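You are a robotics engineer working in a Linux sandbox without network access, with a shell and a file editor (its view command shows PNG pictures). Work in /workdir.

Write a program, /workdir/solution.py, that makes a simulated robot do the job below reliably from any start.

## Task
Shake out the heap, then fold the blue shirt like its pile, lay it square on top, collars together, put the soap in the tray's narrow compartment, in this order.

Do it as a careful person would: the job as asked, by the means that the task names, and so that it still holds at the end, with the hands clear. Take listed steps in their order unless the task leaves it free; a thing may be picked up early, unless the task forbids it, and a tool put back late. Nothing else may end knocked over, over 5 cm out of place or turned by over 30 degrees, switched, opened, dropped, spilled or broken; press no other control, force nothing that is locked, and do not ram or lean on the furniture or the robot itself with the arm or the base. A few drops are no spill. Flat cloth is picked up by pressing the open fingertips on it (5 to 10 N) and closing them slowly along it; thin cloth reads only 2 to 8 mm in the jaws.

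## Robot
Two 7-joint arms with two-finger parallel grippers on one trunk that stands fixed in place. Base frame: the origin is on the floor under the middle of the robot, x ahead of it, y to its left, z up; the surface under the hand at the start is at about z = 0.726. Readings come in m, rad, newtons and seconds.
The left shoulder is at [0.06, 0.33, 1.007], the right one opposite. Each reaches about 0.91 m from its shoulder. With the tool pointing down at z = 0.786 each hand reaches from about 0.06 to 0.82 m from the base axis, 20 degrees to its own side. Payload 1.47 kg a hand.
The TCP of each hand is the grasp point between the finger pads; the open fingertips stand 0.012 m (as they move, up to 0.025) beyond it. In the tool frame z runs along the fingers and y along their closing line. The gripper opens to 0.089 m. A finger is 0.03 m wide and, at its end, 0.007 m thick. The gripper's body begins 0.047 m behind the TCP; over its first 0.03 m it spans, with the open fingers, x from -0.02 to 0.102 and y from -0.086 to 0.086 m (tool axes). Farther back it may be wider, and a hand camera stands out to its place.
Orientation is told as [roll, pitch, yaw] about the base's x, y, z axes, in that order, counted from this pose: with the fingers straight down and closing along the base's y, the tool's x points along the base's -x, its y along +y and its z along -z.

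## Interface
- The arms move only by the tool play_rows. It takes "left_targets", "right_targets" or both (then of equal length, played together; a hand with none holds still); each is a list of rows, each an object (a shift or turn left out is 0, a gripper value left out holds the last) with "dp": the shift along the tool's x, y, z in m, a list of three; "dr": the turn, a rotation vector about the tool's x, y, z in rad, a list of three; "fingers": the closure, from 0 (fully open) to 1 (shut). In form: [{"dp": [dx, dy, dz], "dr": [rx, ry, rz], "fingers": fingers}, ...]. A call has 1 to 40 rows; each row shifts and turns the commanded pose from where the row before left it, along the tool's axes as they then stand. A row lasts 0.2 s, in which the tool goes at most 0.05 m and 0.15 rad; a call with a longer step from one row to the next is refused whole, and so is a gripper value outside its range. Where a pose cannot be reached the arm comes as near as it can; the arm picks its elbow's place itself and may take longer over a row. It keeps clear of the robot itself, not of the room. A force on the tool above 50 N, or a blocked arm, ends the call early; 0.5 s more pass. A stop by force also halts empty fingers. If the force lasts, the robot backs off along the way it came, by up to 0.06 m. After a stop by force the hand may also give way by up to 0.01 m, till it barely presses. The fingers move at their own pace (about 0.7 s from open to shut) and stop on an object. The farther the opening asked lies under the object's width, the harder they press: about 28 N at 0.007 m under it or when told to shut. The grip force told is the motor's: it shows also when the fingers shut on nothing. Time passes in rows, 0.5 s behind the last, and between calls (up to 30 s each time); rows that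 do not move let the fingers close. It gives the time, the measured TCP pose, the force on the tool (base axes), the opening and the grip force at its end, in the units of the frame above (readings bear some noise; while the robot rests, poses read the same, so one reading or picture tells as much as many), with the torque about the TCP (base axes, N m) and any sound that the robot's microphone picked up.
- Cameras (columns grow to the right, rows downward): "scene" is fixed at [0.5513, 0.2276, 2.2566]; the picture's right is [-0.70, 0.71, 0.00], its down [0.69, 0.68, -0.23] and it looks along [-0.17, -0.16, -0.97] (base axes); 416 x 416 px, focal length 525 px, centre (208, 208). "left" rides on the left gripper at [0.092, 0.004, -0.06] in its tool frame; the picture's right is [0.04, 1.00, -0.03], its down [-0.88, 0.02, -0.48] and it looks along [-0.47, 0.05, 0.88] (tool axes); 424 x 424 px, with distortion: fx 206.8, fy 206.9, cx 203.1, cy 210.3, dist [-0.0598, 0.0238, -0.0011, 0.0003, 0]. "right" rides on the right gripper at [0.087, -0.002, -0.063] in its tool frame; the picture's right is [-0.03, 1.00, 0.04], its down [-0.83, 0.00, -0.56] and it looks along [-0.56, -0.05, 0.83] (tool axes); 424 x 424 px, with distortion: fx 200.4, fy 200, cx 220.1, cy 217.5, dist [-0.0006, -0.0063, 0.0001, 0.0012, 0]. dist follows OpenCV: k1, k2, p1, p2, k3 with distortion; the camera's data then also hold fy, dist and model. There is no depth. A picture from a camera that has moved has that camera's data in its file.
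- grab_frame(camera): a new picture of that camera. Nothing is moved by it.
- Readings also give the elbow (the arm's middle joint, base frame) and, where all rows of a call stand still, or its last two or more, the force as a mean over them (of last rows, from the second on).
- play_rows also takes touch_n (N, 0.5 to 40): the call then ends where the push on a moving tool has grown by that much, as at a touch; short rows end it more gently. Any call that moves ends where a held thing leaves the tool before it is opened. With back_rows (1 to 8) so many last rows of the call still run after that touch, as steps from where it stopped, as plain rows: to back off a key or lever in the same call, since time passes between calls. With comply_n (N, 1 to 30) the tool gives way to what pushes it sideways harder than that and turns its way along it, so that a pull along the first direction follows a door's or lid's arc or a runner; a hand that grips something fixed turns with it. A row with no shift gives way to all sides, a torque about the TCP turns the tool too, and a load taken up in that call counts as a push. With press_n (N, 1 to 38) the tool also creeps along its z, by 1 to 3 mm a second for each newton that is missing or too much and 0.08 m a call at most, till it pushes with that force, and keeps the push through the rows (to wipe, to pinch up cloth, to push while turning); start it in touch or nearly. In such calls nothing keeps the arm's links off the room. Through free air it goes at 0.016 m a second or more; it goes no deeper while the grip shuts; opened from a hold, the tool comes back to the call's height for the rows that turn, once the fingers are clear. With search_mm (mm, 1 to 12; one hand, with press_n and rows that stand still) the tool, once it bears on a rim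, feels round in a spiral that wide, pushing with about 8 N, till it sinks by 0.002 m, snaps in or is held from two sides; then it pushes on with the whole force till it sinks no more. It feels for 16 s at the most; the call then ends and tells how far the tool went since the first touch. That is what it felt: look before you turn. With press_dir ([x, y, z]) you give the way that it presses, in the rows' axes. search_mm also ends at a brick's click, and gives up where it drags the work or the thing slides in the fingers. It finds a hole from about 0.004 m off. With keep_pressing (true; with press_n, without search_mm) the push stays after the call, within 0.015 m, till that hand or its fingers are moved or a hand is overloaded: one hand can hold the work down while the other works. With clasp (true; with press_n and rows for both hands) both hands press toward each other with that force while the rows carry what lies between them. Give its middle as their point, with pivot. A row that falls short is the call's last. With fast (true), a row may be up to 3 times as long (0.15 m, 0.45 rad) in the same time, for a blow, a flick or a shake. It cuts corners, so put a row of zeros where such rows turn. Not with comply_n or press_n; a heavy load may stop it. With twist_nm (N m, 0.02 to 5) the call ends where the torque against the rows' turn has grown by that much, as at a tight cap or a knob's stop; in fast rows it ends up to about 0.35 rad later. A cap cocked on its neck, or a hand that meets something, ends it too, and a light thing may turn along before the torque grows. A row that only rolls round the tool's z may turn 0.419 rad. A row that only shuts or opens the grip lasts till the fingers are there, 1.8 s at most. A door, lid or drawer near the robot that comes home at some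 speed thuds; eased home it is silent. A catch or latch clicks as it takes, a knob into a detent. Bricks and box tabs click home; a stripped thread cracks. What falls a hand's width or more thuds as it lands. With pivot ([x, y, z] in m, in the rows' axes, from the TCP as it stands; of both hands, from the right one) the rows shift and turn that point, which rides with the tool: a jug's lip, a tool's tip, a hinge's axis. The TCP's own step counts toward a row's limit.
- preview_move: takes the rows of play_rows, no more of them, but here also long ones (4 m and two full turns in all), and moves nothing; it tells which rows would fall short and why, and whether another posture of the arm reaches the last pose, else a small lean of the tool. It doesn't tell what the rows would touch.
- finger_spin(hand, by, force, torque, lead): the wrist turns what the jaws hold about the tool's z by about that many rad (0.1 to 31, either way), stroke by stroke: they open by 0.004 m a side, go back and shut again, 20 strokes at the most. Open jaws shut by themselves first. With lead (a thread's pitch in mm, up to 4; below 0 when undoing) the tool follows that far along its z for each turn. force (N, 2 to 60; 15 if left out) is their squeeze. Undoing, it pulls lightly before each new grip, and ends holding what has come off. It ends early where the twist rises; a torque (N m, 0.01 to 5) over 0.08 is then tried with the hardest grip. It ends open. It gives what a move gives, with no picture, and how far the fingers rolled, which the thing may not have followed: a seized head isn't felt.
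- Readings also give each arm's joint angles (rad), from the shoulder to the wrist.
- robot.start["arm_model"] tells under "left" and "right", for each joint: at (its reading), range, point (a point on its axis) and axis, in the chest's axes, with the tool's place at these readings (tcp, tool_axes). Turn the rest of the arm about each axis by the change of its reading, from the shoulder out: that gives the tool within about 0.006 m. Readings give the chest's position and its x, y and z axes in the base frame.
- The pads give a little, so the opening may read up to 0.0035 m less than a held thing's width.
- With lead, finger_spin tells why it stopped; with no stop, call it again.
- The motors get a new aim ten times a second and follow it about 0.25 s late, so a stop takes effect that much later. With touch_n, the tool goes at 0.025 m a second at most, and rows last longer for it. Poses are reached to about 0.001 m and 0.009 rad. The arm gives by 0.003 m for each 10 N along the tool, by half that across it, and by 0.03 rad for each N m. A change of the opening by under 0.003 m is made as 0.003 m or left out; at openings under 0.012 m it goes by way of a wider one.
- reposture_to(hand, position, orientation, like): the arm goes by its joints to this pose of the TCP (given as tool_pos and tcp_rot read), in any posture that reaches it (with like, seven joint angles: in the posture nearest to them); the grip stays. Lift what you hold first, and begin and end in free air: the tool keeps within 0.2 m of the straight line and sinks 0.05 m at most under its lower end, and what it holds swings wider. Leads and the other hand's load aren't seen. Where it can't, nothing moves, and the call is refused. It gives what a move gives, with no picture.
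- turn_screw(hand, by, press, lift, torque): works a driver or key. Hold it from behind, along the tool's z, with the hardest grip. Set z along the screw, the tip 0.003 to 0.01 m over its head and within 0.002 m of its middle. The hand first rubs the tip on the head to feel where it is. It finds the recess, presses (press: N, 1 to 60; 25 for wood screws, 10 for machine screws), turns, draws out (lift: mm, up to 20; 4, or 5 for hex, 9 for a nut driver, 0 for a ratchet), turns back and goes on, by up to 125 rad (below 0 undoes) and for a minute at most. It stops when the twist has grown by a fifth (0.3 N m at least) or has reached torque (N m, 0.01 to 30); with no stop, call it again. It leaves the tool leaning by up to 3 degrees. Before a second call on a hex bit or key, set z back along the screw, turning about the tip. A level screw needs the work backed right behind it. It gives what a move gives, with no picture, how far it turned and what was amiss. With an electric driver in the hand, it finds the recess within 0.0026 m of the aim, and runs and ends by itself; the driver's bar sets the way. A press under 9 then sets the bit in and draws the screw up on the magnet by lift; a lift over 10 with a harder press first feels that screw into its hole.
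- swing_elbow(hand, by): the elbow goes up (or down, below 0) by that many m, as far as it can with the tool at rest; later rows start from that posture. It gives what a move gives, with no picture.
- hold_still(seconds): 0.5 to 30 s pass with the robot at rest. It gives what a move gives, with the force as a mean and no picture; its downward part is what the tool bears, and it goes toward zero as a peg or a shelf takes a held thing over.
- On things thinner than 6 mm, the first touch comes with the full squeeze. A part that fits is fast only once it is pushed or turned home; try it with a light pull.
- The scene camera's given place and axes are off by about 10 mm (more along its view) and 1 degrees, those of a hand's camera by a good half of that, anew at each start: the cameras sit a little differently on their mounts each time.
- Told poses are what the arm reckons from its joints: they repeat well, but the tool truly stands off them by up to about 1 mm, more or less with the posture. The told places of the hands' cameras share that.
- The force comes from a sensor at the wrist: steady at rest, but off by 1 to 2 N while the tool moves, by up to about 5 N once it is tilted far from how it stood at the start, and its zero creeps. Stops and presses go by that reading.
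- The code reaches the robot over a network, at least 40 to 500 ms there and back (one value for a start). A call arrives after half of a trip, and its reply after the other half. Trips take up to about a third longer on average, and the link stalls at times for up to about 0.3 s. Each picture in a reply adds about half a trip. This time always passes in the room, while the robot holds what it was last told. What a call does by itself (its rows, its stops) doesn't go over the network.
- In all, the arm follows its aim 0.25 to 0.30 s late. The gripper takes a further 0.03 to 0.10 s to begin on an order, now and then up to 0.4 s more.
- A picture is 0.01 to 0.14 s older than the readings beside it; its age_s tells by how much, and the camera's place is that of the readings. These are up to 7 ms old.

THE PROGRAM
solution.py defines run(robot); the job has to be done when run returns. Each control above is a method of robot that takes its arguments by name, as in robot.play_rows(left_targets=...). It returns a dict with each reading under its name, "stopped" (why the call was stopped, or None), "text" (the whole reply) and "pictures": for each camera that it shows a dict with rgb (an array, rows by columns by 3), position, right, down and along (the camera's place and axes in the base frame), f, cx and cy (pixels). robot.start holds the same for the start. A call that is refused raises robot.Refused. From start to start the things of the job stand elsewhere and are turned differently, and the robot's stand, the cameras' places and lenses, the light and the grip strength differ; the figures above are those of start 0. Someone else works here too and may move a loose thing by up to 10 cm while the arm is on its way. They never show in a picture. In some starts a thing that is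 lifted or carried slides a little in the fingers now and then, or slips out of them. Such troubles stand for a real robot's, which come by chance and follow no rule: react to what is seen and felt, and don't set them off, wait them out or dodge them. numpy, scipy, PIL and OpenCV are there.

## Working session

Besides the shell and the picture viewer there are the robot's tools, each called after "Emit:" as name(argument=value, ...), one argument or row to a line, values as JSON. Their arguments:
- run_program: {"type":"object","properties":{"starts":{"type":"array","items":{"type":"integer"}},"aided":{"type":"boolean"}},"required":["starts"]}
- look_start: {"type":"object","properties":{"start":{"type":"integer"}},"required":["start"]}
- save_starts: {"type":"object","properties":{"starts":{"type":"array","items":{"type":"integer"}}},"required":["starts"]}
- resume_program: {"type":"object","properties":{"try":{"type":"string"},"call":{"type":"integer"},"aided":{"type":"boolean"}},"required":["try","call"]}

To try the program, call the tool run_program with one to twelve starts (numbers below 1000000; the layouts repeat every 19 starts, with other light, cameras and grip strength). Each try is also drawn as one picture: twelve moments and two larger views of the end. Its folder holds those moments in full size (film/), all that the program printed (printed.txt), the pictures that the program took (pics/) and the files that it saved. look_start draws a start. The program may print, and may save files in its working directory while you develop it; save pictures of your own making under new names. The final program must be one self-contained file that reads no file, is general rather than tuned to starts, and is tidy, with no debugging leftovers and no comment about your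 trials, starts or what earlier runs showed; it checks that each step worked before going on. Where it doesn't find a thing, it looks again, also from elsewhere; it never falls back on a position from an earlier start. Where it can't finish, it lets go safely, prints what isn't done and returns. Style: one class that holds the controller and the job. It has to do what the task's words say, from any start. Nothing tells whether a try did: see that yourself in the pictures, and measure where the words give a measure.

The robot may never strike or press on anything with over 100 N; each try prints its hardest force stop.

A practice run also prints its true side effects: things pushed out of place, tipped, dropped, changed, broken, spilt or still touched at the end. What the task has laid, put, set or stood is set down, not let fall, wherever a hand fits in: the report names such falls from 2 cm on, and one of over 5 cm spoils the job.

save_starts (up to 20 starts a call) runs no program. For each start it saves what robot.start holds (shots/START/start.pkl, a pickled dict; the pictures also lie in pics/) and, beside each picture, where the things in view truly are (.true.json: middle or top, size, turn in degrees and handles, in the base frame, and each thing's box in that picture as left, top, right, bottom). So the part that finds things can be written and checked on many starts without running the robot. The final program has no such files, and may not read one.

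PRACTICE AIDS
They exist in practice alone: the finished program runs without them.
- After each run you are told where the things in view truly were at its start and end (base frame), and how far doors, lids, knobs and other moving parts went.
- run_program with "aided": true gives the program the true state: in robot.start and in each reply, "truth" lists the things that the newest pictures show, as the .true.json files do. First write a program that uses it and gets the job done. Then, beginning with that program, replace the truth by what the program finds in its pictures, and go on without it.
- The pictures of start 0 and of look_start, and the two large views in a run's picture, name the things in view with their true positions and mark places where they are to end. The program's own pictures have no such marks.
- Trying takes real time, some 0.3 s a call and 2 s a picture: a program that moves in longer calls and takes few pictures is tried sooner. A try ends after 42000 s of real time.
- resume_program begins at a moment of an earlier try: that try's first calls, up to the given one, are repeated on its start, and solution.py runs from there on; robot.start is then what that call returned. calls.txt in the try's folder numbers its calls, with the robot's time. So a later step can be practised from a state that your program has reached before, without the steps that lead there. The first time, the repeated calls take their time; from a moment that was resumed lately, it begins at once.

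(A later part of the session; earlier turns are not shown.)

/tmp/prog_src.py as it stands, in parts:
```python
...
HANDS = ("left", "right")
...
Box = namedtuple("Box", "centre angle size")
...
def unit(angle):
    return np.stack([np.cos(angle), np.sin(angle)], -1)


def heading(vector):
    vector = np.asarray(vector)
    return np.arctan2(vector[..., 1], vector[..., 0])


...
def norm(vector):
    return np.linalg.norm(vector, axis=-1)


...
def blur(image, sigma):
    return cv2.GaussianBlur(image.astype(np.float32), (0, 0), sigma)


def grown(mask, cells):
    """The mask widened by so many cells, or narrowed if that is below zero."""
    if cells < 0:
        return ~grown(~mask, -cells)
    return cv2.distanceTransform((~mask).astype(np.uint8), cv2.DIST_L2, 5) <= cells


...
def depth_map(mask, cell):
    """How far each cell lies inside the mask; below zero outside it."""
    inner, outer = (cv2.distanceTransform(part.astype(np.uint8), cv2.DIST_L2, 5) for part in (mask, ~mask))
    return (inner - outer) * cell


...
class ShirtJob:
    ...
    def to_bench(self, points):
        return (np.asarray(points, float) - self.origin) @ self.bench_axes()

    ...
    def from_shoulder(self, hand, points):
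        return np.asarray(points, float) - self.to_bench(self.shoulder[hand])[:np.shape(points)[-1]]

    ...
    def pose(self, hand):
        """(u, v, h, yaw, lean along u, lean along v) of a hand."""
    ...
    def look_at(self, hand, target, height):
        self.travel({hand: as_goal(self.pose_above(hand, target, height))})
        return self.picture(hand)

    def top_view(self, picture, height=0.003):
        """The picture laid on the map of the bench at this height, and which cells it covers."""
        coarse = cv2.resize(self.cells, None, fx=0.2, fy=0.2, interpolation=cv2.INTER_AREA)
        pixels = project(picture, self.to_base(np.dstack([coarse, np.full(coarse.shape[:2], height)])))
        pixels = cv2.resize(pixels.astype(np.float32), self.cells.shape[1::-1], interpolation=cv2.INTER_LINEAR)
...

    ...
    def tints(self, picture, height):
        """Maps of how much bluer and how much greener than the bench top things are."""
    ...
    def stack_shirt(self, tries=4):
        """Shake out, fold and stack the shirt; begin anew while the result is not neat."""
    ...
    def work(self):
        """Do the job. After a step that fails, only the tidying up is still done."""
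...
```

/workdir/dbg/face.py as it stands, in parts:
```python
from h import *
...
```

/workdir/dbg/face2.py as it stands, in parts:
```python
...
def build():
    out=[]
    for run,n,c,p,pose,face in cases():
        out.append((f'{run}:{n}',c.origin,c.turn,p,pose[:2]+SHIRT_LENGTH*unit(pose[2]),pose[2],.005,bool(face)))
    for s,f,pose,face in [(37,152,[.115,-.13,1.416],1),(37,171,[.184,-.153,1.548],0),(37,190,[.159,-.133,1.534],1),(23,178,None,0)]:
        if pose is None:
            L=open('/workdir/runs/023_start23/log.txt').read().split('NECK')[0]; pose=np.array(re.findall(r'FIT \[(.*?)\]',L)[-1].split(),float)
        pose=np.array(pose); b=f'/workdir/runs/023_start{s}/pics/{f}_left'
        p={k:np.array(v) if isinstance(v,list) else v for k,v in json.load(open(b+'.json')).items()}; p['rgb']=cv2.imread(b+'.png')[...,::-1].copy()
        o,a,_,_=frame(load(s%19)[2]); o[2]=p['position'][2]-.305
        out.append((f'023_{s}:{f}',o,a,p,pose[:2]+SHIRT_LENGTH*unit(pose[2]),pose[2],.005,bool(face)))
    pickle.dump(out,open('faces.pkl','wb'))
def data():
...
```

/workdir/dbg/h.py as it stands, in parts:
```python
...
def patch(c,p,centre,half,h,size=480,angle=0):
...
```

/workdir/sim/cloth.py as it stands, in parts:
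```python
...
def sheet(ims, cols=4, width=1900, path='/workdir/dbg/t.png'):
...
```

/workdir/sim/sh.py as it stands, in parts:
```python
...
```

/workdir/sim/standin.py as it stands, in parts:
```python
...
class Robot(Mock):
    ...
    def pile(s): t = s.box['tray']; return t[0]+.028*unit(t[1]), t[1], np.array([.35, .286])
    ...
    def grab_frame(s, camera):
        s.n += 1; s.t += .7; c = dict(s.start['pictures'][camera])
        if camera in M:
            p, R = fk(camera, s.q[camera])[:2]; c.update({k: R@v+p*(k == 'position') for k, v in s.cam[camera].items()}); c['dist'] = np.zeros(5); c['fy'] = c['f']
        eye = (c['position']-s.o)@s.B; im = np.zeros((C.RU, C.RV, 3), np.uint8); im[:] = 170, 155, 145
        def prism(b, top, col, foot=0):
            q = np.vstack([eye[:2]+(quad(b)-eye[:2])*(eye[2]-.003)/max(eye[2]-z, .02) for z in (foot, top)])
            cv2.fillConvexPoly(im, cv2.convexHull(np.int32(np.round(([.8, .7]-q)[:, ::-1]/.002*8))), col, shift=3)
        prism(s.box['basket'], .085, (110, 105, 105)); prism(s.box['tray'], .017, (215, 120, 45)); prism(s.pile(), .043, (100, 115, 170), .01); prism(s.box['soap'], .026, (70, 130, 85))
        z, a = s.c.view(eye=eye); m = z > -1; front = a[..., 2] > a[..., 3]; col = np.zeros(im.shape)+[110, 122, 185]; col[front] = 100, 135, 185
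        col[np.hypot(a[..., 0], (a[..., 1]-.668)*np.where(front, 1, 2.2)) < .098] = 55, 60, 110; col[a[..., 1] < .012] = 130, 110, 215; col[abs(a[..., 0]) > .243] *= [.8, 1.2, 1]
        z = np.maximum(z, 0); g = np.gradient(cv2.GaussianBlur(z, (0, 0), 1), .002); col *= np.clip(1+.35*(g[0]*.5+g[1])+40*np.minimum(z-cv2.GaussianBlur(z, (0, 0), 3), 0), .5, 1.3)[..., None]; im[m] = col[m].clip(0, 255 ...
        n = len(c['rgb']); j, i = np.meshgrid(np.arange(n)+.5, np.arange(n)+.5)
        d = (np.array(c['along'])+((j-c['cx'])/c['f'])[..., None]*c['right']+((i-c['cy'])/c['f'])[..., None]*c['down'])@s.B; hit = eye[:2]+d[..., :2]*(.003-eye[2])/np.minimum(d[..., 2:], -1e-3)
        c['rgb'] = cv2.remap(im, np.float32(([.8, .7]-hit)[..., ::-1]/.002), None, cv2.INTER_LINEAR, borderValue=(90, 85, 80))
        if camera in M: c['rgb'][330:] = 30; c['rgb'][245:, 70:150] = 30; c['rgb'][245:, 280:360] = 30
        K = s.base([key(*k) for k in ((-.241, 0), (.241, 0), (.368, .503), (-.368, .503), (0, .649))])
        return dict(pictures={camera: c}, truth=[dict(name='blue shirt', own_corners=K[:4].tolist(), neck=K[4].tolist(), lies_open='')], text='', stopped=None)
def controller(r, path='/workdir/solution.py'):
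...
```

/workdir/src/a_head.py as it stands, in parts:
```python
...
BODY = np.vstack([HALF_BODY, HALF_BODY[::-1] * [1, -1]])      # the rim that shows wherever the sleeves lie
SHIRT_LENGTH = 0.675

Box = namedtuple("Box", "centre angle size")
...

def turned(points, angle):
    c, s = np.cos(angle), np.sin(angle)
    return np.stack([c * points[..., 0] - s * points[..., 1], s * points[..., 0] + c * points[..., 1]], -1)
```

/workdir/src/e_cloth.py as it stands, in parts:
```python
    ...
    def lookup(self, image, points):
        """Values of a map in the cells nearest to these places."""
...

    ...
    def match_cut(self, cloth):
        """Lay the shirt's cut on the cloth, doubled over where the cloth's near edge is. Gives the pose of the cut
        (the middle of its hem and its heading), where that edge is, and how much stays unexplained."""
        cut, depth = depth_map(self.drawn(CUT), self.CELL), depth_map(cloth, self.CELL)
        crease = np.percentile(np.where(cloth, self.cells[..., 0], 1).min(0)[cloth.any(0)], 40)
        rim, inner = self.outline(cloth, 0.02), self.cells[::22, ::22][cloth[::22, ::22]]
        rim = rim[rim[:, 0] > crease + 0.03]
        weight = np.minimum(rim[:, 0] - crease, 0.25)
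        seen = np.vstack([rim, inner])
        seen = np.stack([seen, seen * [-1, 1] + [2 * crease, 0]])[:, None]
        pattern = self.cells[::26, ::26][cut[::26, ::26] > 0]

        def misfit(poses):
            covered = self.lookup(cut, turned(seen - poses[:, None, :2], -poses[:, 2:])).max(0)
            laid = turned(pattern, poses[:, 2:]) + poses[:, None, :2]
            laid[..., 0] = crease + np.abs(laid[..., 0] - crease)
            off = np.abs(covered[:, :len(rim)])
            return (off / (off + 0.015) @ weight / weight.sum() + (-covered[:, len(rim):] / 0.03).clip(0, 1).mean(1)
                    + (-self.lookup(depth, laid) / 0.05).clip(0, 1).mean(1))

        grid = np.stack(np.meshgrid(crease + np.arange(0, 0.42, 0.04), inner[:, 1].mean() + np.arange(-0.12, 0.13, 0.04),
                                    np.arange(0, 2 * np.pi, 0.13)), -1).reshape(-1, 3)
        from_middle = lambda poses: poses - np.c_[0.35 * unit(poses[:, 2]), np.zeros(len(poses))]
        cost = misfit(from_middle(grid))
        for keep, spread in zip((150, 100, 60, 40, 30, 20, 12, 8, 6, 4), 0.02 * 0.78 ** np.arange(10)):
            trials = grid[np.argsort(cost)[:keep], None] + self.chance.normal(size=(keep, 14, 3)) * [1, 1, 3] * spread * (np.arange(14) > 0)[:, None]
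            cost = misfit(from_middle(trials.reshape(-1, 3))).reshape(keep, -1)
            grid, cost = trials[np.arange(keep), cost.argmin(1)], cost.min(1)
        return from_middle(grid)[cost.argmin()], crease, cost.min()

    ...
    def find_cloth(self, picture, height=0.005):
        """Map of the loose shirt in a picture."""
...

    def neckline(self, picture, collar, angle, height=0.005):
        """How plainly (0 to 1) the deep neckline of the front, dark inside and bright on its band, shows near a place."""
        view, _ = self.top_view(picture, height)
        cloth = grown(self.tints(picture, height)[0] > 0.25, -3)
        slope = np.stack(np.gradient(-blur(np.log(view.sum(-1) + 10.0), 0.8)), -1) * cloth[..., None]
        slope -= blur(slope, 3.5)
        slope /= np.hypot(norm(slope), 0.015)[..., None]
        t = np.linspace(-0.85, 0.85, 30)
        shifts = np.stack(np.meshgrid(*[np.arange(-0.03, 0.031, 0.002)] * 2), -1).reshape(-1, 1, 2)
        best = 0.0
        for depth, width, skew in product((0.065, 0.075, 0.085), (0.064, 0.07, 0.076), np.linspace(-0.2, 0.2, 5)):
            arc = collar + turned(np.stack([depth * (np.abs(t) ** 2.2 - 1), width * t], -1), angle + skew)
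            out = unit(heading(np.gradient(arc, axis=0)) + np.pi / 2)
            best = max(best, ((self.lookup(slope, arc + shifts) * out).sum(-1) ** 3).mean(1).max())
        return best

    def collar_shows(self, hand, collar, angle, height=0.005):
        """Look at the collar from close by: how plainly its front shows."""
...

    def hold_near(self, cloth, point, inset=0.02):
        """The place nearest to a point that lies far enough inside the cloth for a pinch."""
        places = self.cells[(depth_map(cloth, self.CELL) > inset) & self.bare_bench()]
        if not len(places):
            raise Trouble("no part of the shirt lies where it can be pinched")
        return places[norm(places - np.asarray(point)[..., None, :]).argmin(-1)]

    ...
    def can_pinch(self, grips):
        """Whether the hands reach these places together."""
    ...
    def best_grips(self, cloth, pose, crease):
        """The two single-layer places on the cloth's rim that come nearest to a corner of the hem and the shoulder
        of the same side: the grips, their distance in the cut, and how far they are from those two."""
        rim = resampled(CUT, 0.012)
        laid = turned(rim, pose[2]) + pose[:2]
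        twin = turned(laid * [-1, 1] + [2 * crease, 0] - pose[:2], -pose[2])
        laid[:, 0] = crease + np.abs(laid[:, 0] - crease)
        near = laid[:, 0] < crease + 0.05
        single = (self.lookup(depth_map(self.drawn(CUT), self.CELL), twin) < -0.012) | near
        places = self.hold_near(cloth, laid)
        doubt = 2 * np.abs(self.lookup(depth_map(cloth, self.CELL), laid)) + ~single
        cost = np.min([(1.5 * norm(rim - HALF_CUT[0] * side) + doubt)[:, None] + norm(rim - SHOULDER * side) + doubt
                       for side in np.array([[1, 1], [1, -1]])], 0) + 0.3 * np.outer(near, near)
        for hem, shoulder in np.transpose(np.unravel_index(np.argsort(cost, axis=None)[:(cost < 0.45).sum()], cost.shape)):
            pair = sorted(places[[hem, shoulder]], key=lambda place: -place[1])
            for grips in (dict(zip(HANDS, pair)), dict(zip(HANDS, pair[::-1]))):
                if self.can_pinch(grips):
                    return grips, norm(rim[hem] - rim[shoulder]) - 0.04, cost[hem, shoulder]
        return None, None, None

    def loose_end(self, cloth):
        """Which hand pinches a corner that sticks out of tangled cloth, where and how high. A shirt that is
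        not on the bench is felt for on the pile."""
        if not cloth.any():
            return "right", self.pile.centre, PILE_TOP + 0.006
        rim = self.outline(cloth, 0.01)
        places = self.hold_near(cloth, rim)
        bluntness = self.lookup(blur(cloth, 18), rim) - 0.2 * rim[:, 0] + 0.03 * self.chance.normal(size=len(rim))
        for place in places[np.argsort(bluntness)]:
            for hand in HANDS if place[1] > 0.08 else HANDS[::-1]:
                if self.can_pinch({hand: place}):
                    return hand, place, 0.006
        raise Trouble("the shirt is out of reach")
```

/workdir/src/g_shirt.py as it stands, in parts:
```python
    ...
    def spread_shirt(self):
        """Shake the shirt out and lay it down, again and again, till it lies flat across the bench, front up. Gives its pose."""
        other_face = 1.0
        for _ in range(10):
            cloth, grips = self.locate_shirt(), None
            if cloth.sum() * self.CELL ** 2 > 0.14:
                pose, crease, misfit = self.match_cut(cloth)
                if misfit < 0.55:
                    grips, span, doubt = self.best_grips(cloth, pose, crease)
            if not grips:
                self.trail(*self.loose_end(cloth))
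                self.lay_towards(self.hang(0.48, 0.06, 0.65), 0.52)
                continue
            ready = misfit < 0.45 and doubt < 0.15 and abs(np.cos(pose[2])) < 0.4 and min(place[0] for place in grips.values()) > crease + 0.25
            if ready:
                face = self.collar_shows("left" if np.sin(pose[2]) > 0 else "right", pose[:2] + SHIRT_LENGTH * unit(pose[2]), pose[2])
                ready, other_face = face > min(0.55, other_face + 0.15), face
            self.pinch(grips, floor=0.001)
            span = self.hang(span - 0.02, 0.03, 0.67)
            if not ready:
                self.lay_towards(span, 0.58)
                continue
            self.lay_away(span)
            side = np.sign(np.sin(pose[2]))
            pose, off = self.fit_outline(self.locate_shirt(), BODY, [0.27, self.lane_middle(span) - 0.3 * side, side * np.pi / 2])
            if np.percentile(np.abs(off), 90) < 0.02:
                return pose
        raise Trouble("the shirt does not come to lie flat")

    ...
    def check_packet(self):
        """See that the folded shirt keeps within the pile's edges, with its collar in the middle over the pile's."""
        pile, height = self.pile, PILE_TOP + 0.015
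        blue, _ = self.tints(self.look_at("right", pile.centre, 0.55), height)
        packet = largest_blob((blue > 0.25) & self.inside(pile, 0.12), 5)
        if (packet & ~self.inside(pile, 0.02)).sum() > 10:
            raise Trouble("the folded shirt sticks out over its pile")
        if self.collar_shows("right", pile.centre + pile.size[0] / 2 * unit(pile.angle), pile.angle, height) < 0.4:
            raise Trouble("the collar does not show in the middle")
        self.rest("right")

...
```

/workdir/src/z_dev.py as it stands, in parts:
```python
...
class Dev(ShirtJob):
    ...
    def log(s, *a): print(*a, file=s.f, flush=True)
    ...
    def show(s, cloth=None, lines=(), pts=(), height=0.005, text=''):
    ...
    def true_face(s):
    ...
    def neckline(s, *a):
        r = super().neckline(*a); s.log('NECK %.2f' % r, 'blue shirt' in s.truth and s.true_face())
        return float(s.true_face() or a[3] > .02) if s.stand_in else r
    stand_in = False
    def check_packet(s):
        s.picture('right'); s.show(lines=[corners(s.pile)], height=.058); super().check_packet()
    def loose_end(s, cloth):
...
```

View /workdir/dbg/t.png

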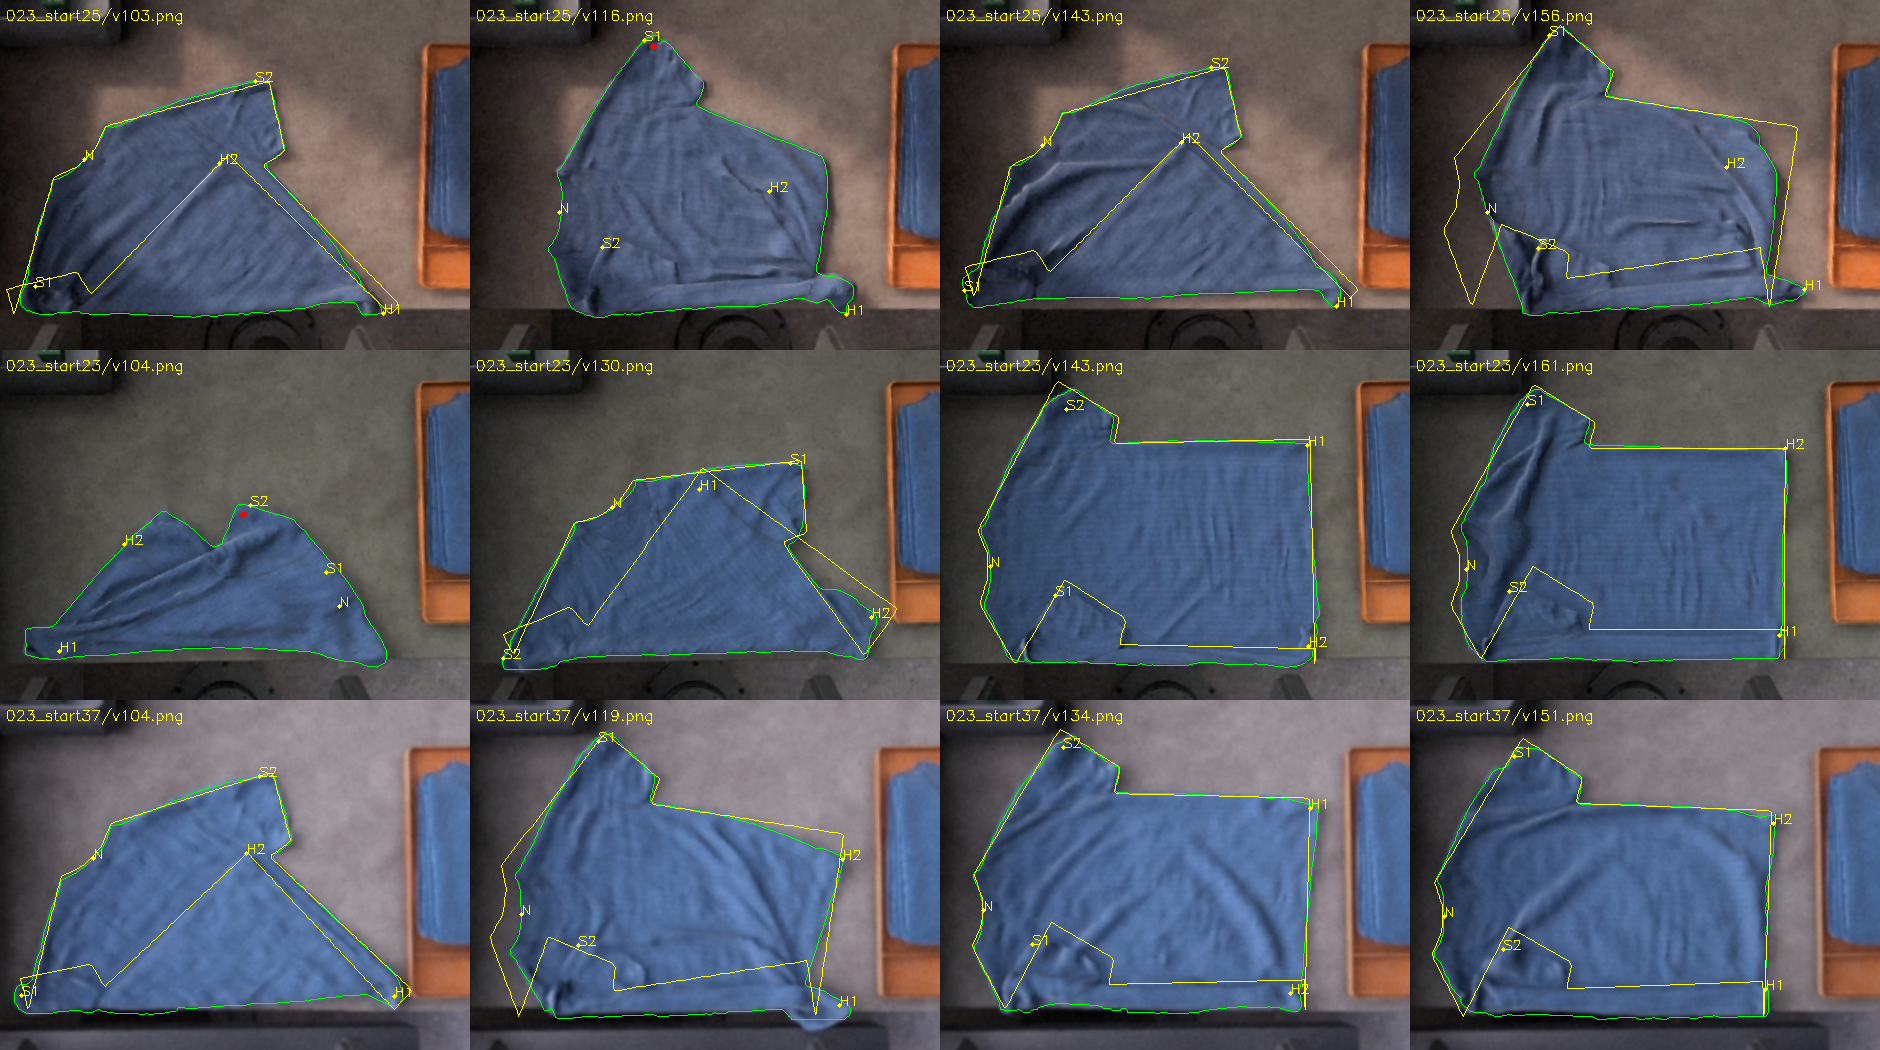

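```bash
cd /workdir; cat > /tmp/e.py <<'E'
def experiment(c):
    c.limit = 12; c.work(); c.look_at('right', c.tray.centre, .5); c.show(height=.058); c.picture('left'); c.show()
E
./ed <<'E'
rep('''SHIRT_LENGTH = 0.675
''','''HALF_COLLAR = np.array([[-0.022, 0.008], [-0.02, 0.025], [-0.012, 0.052], [0, 0.076], [-0.019, 0.094], [-0.028, 0.112], [-0.038, 0.132]])
COLLAR = np.vstack([HALF_COLLAR, HALF_COLLAR * [1, -1]])      # the rim round the collar, from the middle between its tips
SHIRT_LENGTH = 0.675
''')
s=open('/workdir/src/e_cloth.py').read()
a=s.index('    def neckline('); b=s.index('    def hold_near(')
s=s[:a]+'''    def neckline(self, picture, collar, height, search):
        """How plainly (0 to 1) the deep neckline of the front shows near the collar's pose: the edge of its band, and the seam beside that."""
        view, _ = self.top_view(picture, height)
        cloth = grown(self.tints(picture, height)[0] > 0.25, -3)
        slope = np.stack(np.gradient(-blur(np.log(view.sum(-1) + 10.0), 0.8)), -1) * cloth[..., None]
        slope -= blur(slope, 2)
        slope /= np.hypot(norm(slope), 0.006)[..., None]
        t = np.linspace(-0.85, 0.85, 30)
        places = collar[:2] + lattice(*[np.arange(-search, search + 0.001, 0.002)] * 2)[:, None]
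        best = 0.0
        for depth, width, skew in product((0.072, 0.079, 0.086), (0.068, 0.074, 0.08), (-0.1, 0, 0.1)):
            arc = turned(np.stack([depth * (np.abs(t) ** 2.3 - 1), width * t], -1), collar[2] + skew)
            out = unit(heading(np.gradient(arc, axis=0)) + np.pi / 2)
            edge, before_seam, after_seam = ((self.lookup(slope, places + arc + by * out) * out).sum(-1) ** 3 for by in (0, 0.0183, 0.0237))
            best = max(best, (0.44 * edge + 0.28 * (after_seam - before_seam)).mean(1).max())
        return best

    def front_shows(self, pose):
        """Look from close by at the collar of the shirt that lies at this pose: how plainly its front shows."""
        collar = pose + np.r_[SHIRT_LENGTH * unit(pose[2]), 0]
        picture = self.look_at("left" if np.sin(pose[2]) > 0 else "right", collar[:2] - 0.08 * unit(pose[2]), 0.3)
        cloth = self.tints(picture, 0.005)[0] > 0.3
        poses = collar + lattice(*[np.arange(-0.12, 0.121, 0.004)] * 2, np.arange(-0.4, 0.41, 0.05))
        rims = poses[:, None, :2] + turned(COLLAR, poses[:, 2:])
        cost = np.abs(self.lookup(depth_map(cloth, self.CELL), rims)).clip(0, 0.015) + ~self.lookup(cloth, rims - 0.02 * unit(poses[:, 2:]))
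        return self.neckline(picture, poses[cost.sum(1).argmin()], 0.005, 0.01)

'''+s[b:]
open('/workdir/src/e_cloth.py','w').write(s)
rep('''def turned(points, angle):''','''def lattice(*ranges):
    """All combinations of values from these ranges, one to a row."""
    return np.stack(np.meshgrid(*ranges), -1).reshape(-1, len(ranges))


def turned(points, angle):''')
rep('''        grid = np.stack(np.meshgrid(crease + np.arange(0, 0.42, 0.04), inner[:, 1].mean() + np.arange(-0.12, 0.13, 0.04),
                                    np.arange(0, 2 * np.pi, 0.13)), -1).reshape(-1, 3)
''','''        grid = lattice(crease + np.arange(0, 0.42, 0.04), inner[:, 1].mean() + np.arange(-0.12, 0.13, 0.04), np.arange(0, 2 * np.pi, 0.13))
''')
rep('''        places = self.hold_near(cloth, laid)
''','''        places = np.where(near[:, None], self.hold_near(cloth, laid, 0.012), self.hold_near(cloth, laid))
''')
rep('''        bluntness = self.lookup(blur(cloth, 18), rim) - 0.2 * rim[:, 0] + 0.03 * self.chance.normal(size=len(rim))
        for place in places[np.argsort(bluntness)]:
            for hand in HANDS if place[1] > 0.08 else HANDS[::-1]:
                if self.can_pinch({hand: place}):
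                    return hand, place, 0.006
''','''        bluntness = self.lookup(blur(cloth, 18), rim) + 0.1 * (rim[:, 0] < 0.1) + 0.02 * self.chance.normal(size=len(rim))
        stretch = np.array([norm(self.from_shoulder(h, places)) for h in HANDS])
        for index in np.argsort(bluntness + (stretch.min(0) - 0.6).clip(0, 0.1)):
            hand = HANDS[stretch[:, index].argmin()]
            if self.can_pinch({hand: places[index]}):
                return hand, places[index], 0.003
''')
rep('''                face = self.collar_shows("left" if np.sin(pose[2]) > 0 else "right", pose[:2] + SHIRT_LENGTH * unit(pose[2]), pose[2])
                ready, other_face = face > min(0.55, other_face + 0.15), face
''','''                face = self.front_shows(pose)
                ready, other_face = face > np.clip(other_face + 0.1, 0.24, 0.34), face
''')
rep('''        if self.collar_shows("right", pile.centre + pile.size[0] / 2 * unit(pile.angle), pile.angle, height) < 0.4:
''','''        collar = np.r_[pile.centre + pile.size[0] / 2 * unit(pile.angle), pile.angle]
        if self.neckline(self.look_at("right", collar[:2] - 0.08 * unit(pile.angle), 0.3 + height), collar, height, 0.03) < 0.25:
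''')
rep("return float(s.true_face() or a[3] > .02)","return float(s.true_face() or a[2] > .02)")
rep('''    def check_packet(s):
''','''    def stack_shirt(s): super().stack_shirt(s.redo)
    redo = 1
    def check_packet(s):
''')
E
cd dbg; python3 - <<'E'
from face2 import *
for name,c,p,collar,angle,h,face in data():
    c.look_at=lambda *a:p; t=time.time(); print(name,face,round(c.front_shows(np.r_[collar-SHIRT_LENGTH*unit(angle),angle]),2),round(time.time()-t,1))
ims=[]
for i in range(19):
    c,shots,truth=ready(i); sh=truth['blue shirt']; K=c.to_bench(sh['own_corners']+[sh['neck']])
    c.tray=Box(np.array([.29,-.41]),0,np.array([.49,.32])); c.pile=Box(np.array([.33,-.41]),0,np.array([.35,.28])); c.basket=Box(np.array([.67,.47]),0,np.array([.27,.23]))
    best=None
    for n,p in shots[2:-1]:
        e=c.to_bench(p['position'])
        d=norm(e[:2]-[.15,.15])
        if best is None or d<best[0]: best=d,p
    p=best[1]; cloth=c.find_cloth(p); im,f=patch(c,p,c.cells[cloth].mean(0),.2,.005,300)
    for k in range(6):
        h,pl,_=c.loose_end(cloth); cv2.circle(im,f(pl).tolist(),6 if k==0 else 3,(0,0,255) if h=='right' else (0,255,0),-1)
    for n,q in zip(['H','H','S','S','N'],K): cv2.putText(im,n,(f(q)+[-4,4]).tolist(),0,.45,(0,255,255))
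    cv2.putText(im,str(i),(5,20),0,.6,(0,255,255)); ims.append(im)
sheet(ims,7)
E
```

```text
022_0:120 True 0.72 0.3
022_0:139 False 0.1 0.2
022_12:118 False 0.14 0.2
022_12:137 True 0.64 0.2
022_3:113 False 0.12 0.2
022_3:130 True 0.56 0.2
023_37:152 True 0.63 0.2
023_37:171 False 0.11 0.2
023_37:190 True 0.56 0.2
023_23:178 False 0.14 0.2
```

View /workdir/dbg/t.png

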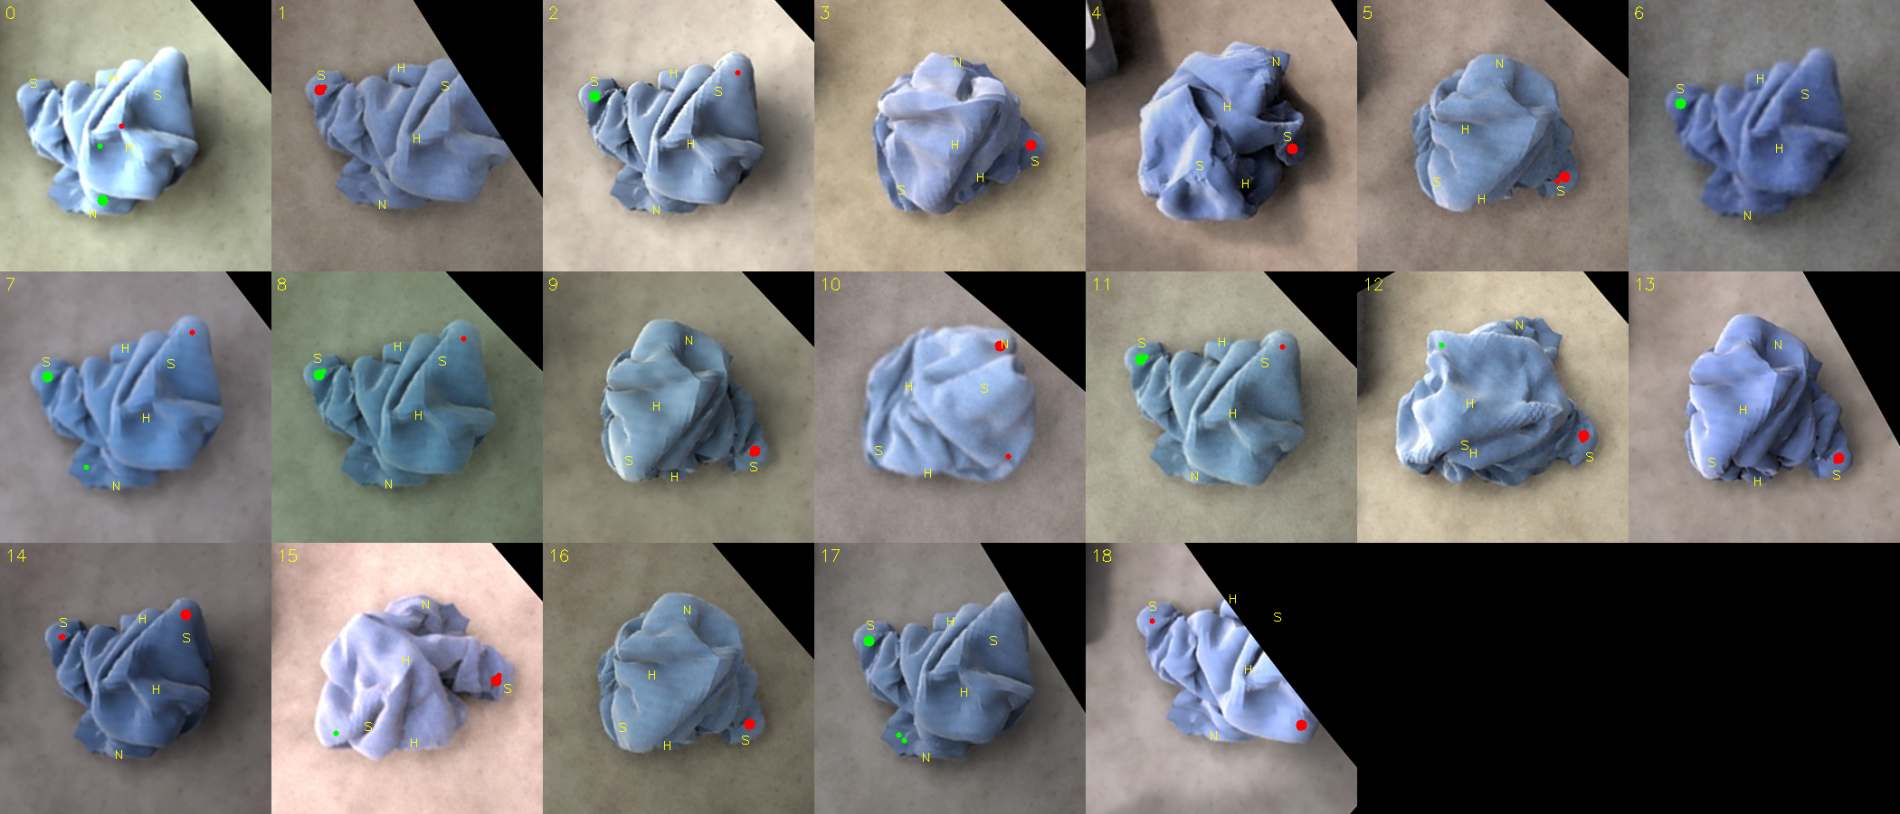

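Emit:
run_program(
  starts=[21,28,29],
  aided=true,
)

```text
start 21: the program ran to its end; ended at 676 s after 343 calls; force stops 0; side effects: none; picture: runs/024_start21/film.png
truly, at the start (base frame, m): blue shirt middle [0.536, -0.031, 0.771], its own corners (two of the hem, then the upper outer ends) [[0.629, -0.021, 0.731], [0.526, -0.05, 0.729], [0.613, 0.095, 0.739], [0.605, -0.089, 0.728]], the middle of its top edge [0.426, -0.002, 0.732], 12% lying open; soap middle [0.358, 0.327, 0.74], turned -27.0 degrees; tray's narrow compartment top [0.394, -0.504, 0.732], turned -88.0 degrees
truly, at the end (base frame, m): blue shirt middle [0.636, -0.498, 0.784], its own corners (two of the hem, then the upper outer ends) [[0.765, -0.499, 0.775], [0.779, -0.571, 0.773], [0.705, -0.468, 0.772], [0.666, -0.575, 0.786]], the middle of its top edge [0.808, -0.454, 0.773], 28% lying open; soap middle [0.394, -0.577, 0.744], turned -87.0 degrees; tray's narrow compartment top [0.395, -0.504, 0.732], turned -87.0 degrees; folded blue shirt middle [0.646, -0.495, 0.761], turned -86.0 degrees; orange van tray middle [0.606, -0.493, 0.737], turned -87.0 degrees; folded blue shirt middle [0.661, -0.488, 0.741], turned -88.0 degrees

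start 28: the program ran to its end; ended at 502 s after 280 calls; force stops 1, the hardest at 76 N; side effects: none; picture: runs/024_start28/film.png
truly, at the start (base frame, m): blue shirt middle [0.495, -0.041, 0.777], its own corners (two of the hem, then the upper outer ends) [[0.401, -0.041, 0.737], [0.507, -0.023, 0.735], [0.405, -0.159, 0.745], [0.431, 0.024, 0.735]], the middle of its top edge [0.601, -0.08, 0.738], 12% lying open; soap middle [0.439, 0.245, 0.748], turned 100.0 degrees; tray's narrow compartment top [0.334, -0.543, 0.738], turned -95.0 degrees
truly, at the end (base frame, m): blue shirt middle [0.544, -0.567, 0.789], its own corners (two of the hem, then the upper outer ends) [[0.68, -0.57, 0.78], [0.682, -0.606, 0.778], [0.597, -0.499, 0.786], [0.579, -0.624, 0.778]], the middle of its top edge [0.719, -0.62, 0.78], 27% lying open; soap middle [0.308, -0.594, 0.752], turned 80.0 degrees; tray's narrow compartment top [0.327, -0.523, 0.738], turned -100.0 degrees; folded blue shirt middle [0.562, -0.571, 0.767], turned -99.0 degrees; orange van tray middle [0.526, -0.56, 0.743], turned -100.0 degrees; folded blue shirt middle [0.578, -0.575, 0.747], turned -102.0 degrees

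start 29: the program ran to its end; ended at 180 s after 137 calls; force stops 0; side effects: none; picture: runs/024_start29/film.png
truly, at the start (base frame, m): blue shirt middle [0.528, -0.152, 0.781], its own corners (two of the hem, then the upper outer ends) [[0.44, -0.124, 0.739], [0.571, -0.115, 0.743], [0.553, -0.225, 0.738], [0.483, -0.058, 0.738]], the middle of its top edge [0.613, -0.263, 0.744], 12% lying open; soap middle [0.453, 0.197, 0.75], turned -128.0 degrees; tray's narrow compartment top [0.325, -0.591, 0.741], turned -98.0 degrees
truly, at the end (base frame, m): blue shirt middle [0.528, -0.152, 0.781], its own corners (two of the hem, then the upper outer ends) [[0.44, -0.124, 0.739], [0.571, -0.115, 0.743], [0.553, -0.225, 0.738], [0.483, -0.058, 0.738]], the middle of its top edge [0.613, -0.263, 0.744], 12% lying open; soap middle [0.453, 0.197, 0.75], turned -128.0 degrees; folded blue shirt middle [0.559, -0.628, 0.77], turned -97.0 degrees; folded blue shirt middle [0.576, -0.627, 0.75], turned -100.0 degrees; orange van tray middle [0.523, -0.619, 0.746], turned -98.0 degrees
Not done: finding the things (the tray with the pile is not found).
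Not done: the shirt and the soap.
```

```bash
cd /workdir; for s in 21 28 29; do echo == $s; grep -E "LET|NECK|REFUSED|LINE|Error|FIT" runs/024_start$s/log.txt | cut -c1-150; done; python3 sim/sh.py 7 'runs/024*'
```

```text
== 21
FIT [-0.15  -0.076  0.816] -0.004 0.18
FIT [ 0.185 -0.145  1.546] 0.002 0.28
NECK 0.68 True
OUTLINE [ 0.288 -0.172  1.613] [ 3  2  3  1  2  5  4  3  2  5  3  2  0 -2 -3 -2 -3 -3 -4 -3 19 10  6  0  3  0  4 10 14 12 -1 -2 -2 -3 -2 -2 -3 -2 -2  
LET GO the doubled shirt does not lie square
FIT [-0.192  0.268  6.277] 0.130 0.37
FIT [ 0.464 -0.157  2.629] -0.018 0.84
LET GO no part of the shirt lies where it can be pinched
LET GO the shirt's end is not found
FIT [ 0.001 -0.148  1.239] -0.016 0.27
FIT [ 0.171 -0.153  1.498] 0.010 0.29
NECK 0.64 True
OUTLINE [ 0.286 -0.173  1.604] [ 4  3  4  3  5  6  4  4 -3  0 -1 -2 -3 -2 -3 -4 -5 -6 -5 -2 25 16  9  3  0  0  8 14 18 15 -5 -6 -5 -4 -5 -4 -5 -4 -5 -
LINE [0.167 0.161] [0.426 0.146] -0.044000000000000705
LINE [0.167 0.161] [0.426 0.146] -0.044000000000000705
LINE [0.167 0.166] [0.426 0.15 ] -0.04600000000000071
NECK 0.53 True
== 28
LET GO stopped in row 1 (left hand): the force on the tool changed by as much as was asked; the commanded pose now lies on the row's line, as far alon
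FIT [-0.143  0.382  5.508] 0.008 0.24
FIT [0.191 0.431 4.705] 0.004 0.28
NECK 0.17 False
FIT [0.173 0.446 4.741] 0.002 0.24
NECK 0.63 True
OUTLINE [ 0.277  0.435 -1.582] [ 3  5  5  6  6  8  5 -2  0 -3 -2 -4 -3 -5 -3 -4 -4 -4 -3 -3  7  9  8  2  2  1  8 12 18 22 -4 -4 -3 -3 -3 -2 -4 -4 -3 -
LINE [0.058 0.154] [0.313 0.152] -0.030000000000000693
LINE [0.058 0.154] [0.313 0.152] -0.030000000000000693
LINE [0.058 0.158] [0.313 0.156] -0.02600000000000069
NECK 0.77 True
LET GO stopped in row 1 (right hand): the force on the tool changed by as much as was asked; the commanded pose now lies on the row's line, as far alo
== 29
LET GO the tray with the pile is not found
LET GO the tray with the pile is not found
REFUSED ['travel', 'reposture'] it found no way there; nothing moved
REFUSED ['travel', 'reposture'] it found no way there; nothing moved
LET GO the tray with the pile is not found
REFUSED ['travel', 'reposture'] it found no way there; nothing moved
REFUSED ['travel', 'reposture'] it found no way there; nothing moved
LET GO the tray with the pile is not found
REFUSED ['travel', 'reposture'] it found no way there; nothing moved
REFUSED ['travel', 'reposture'] it found no way there; nothing moved
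```

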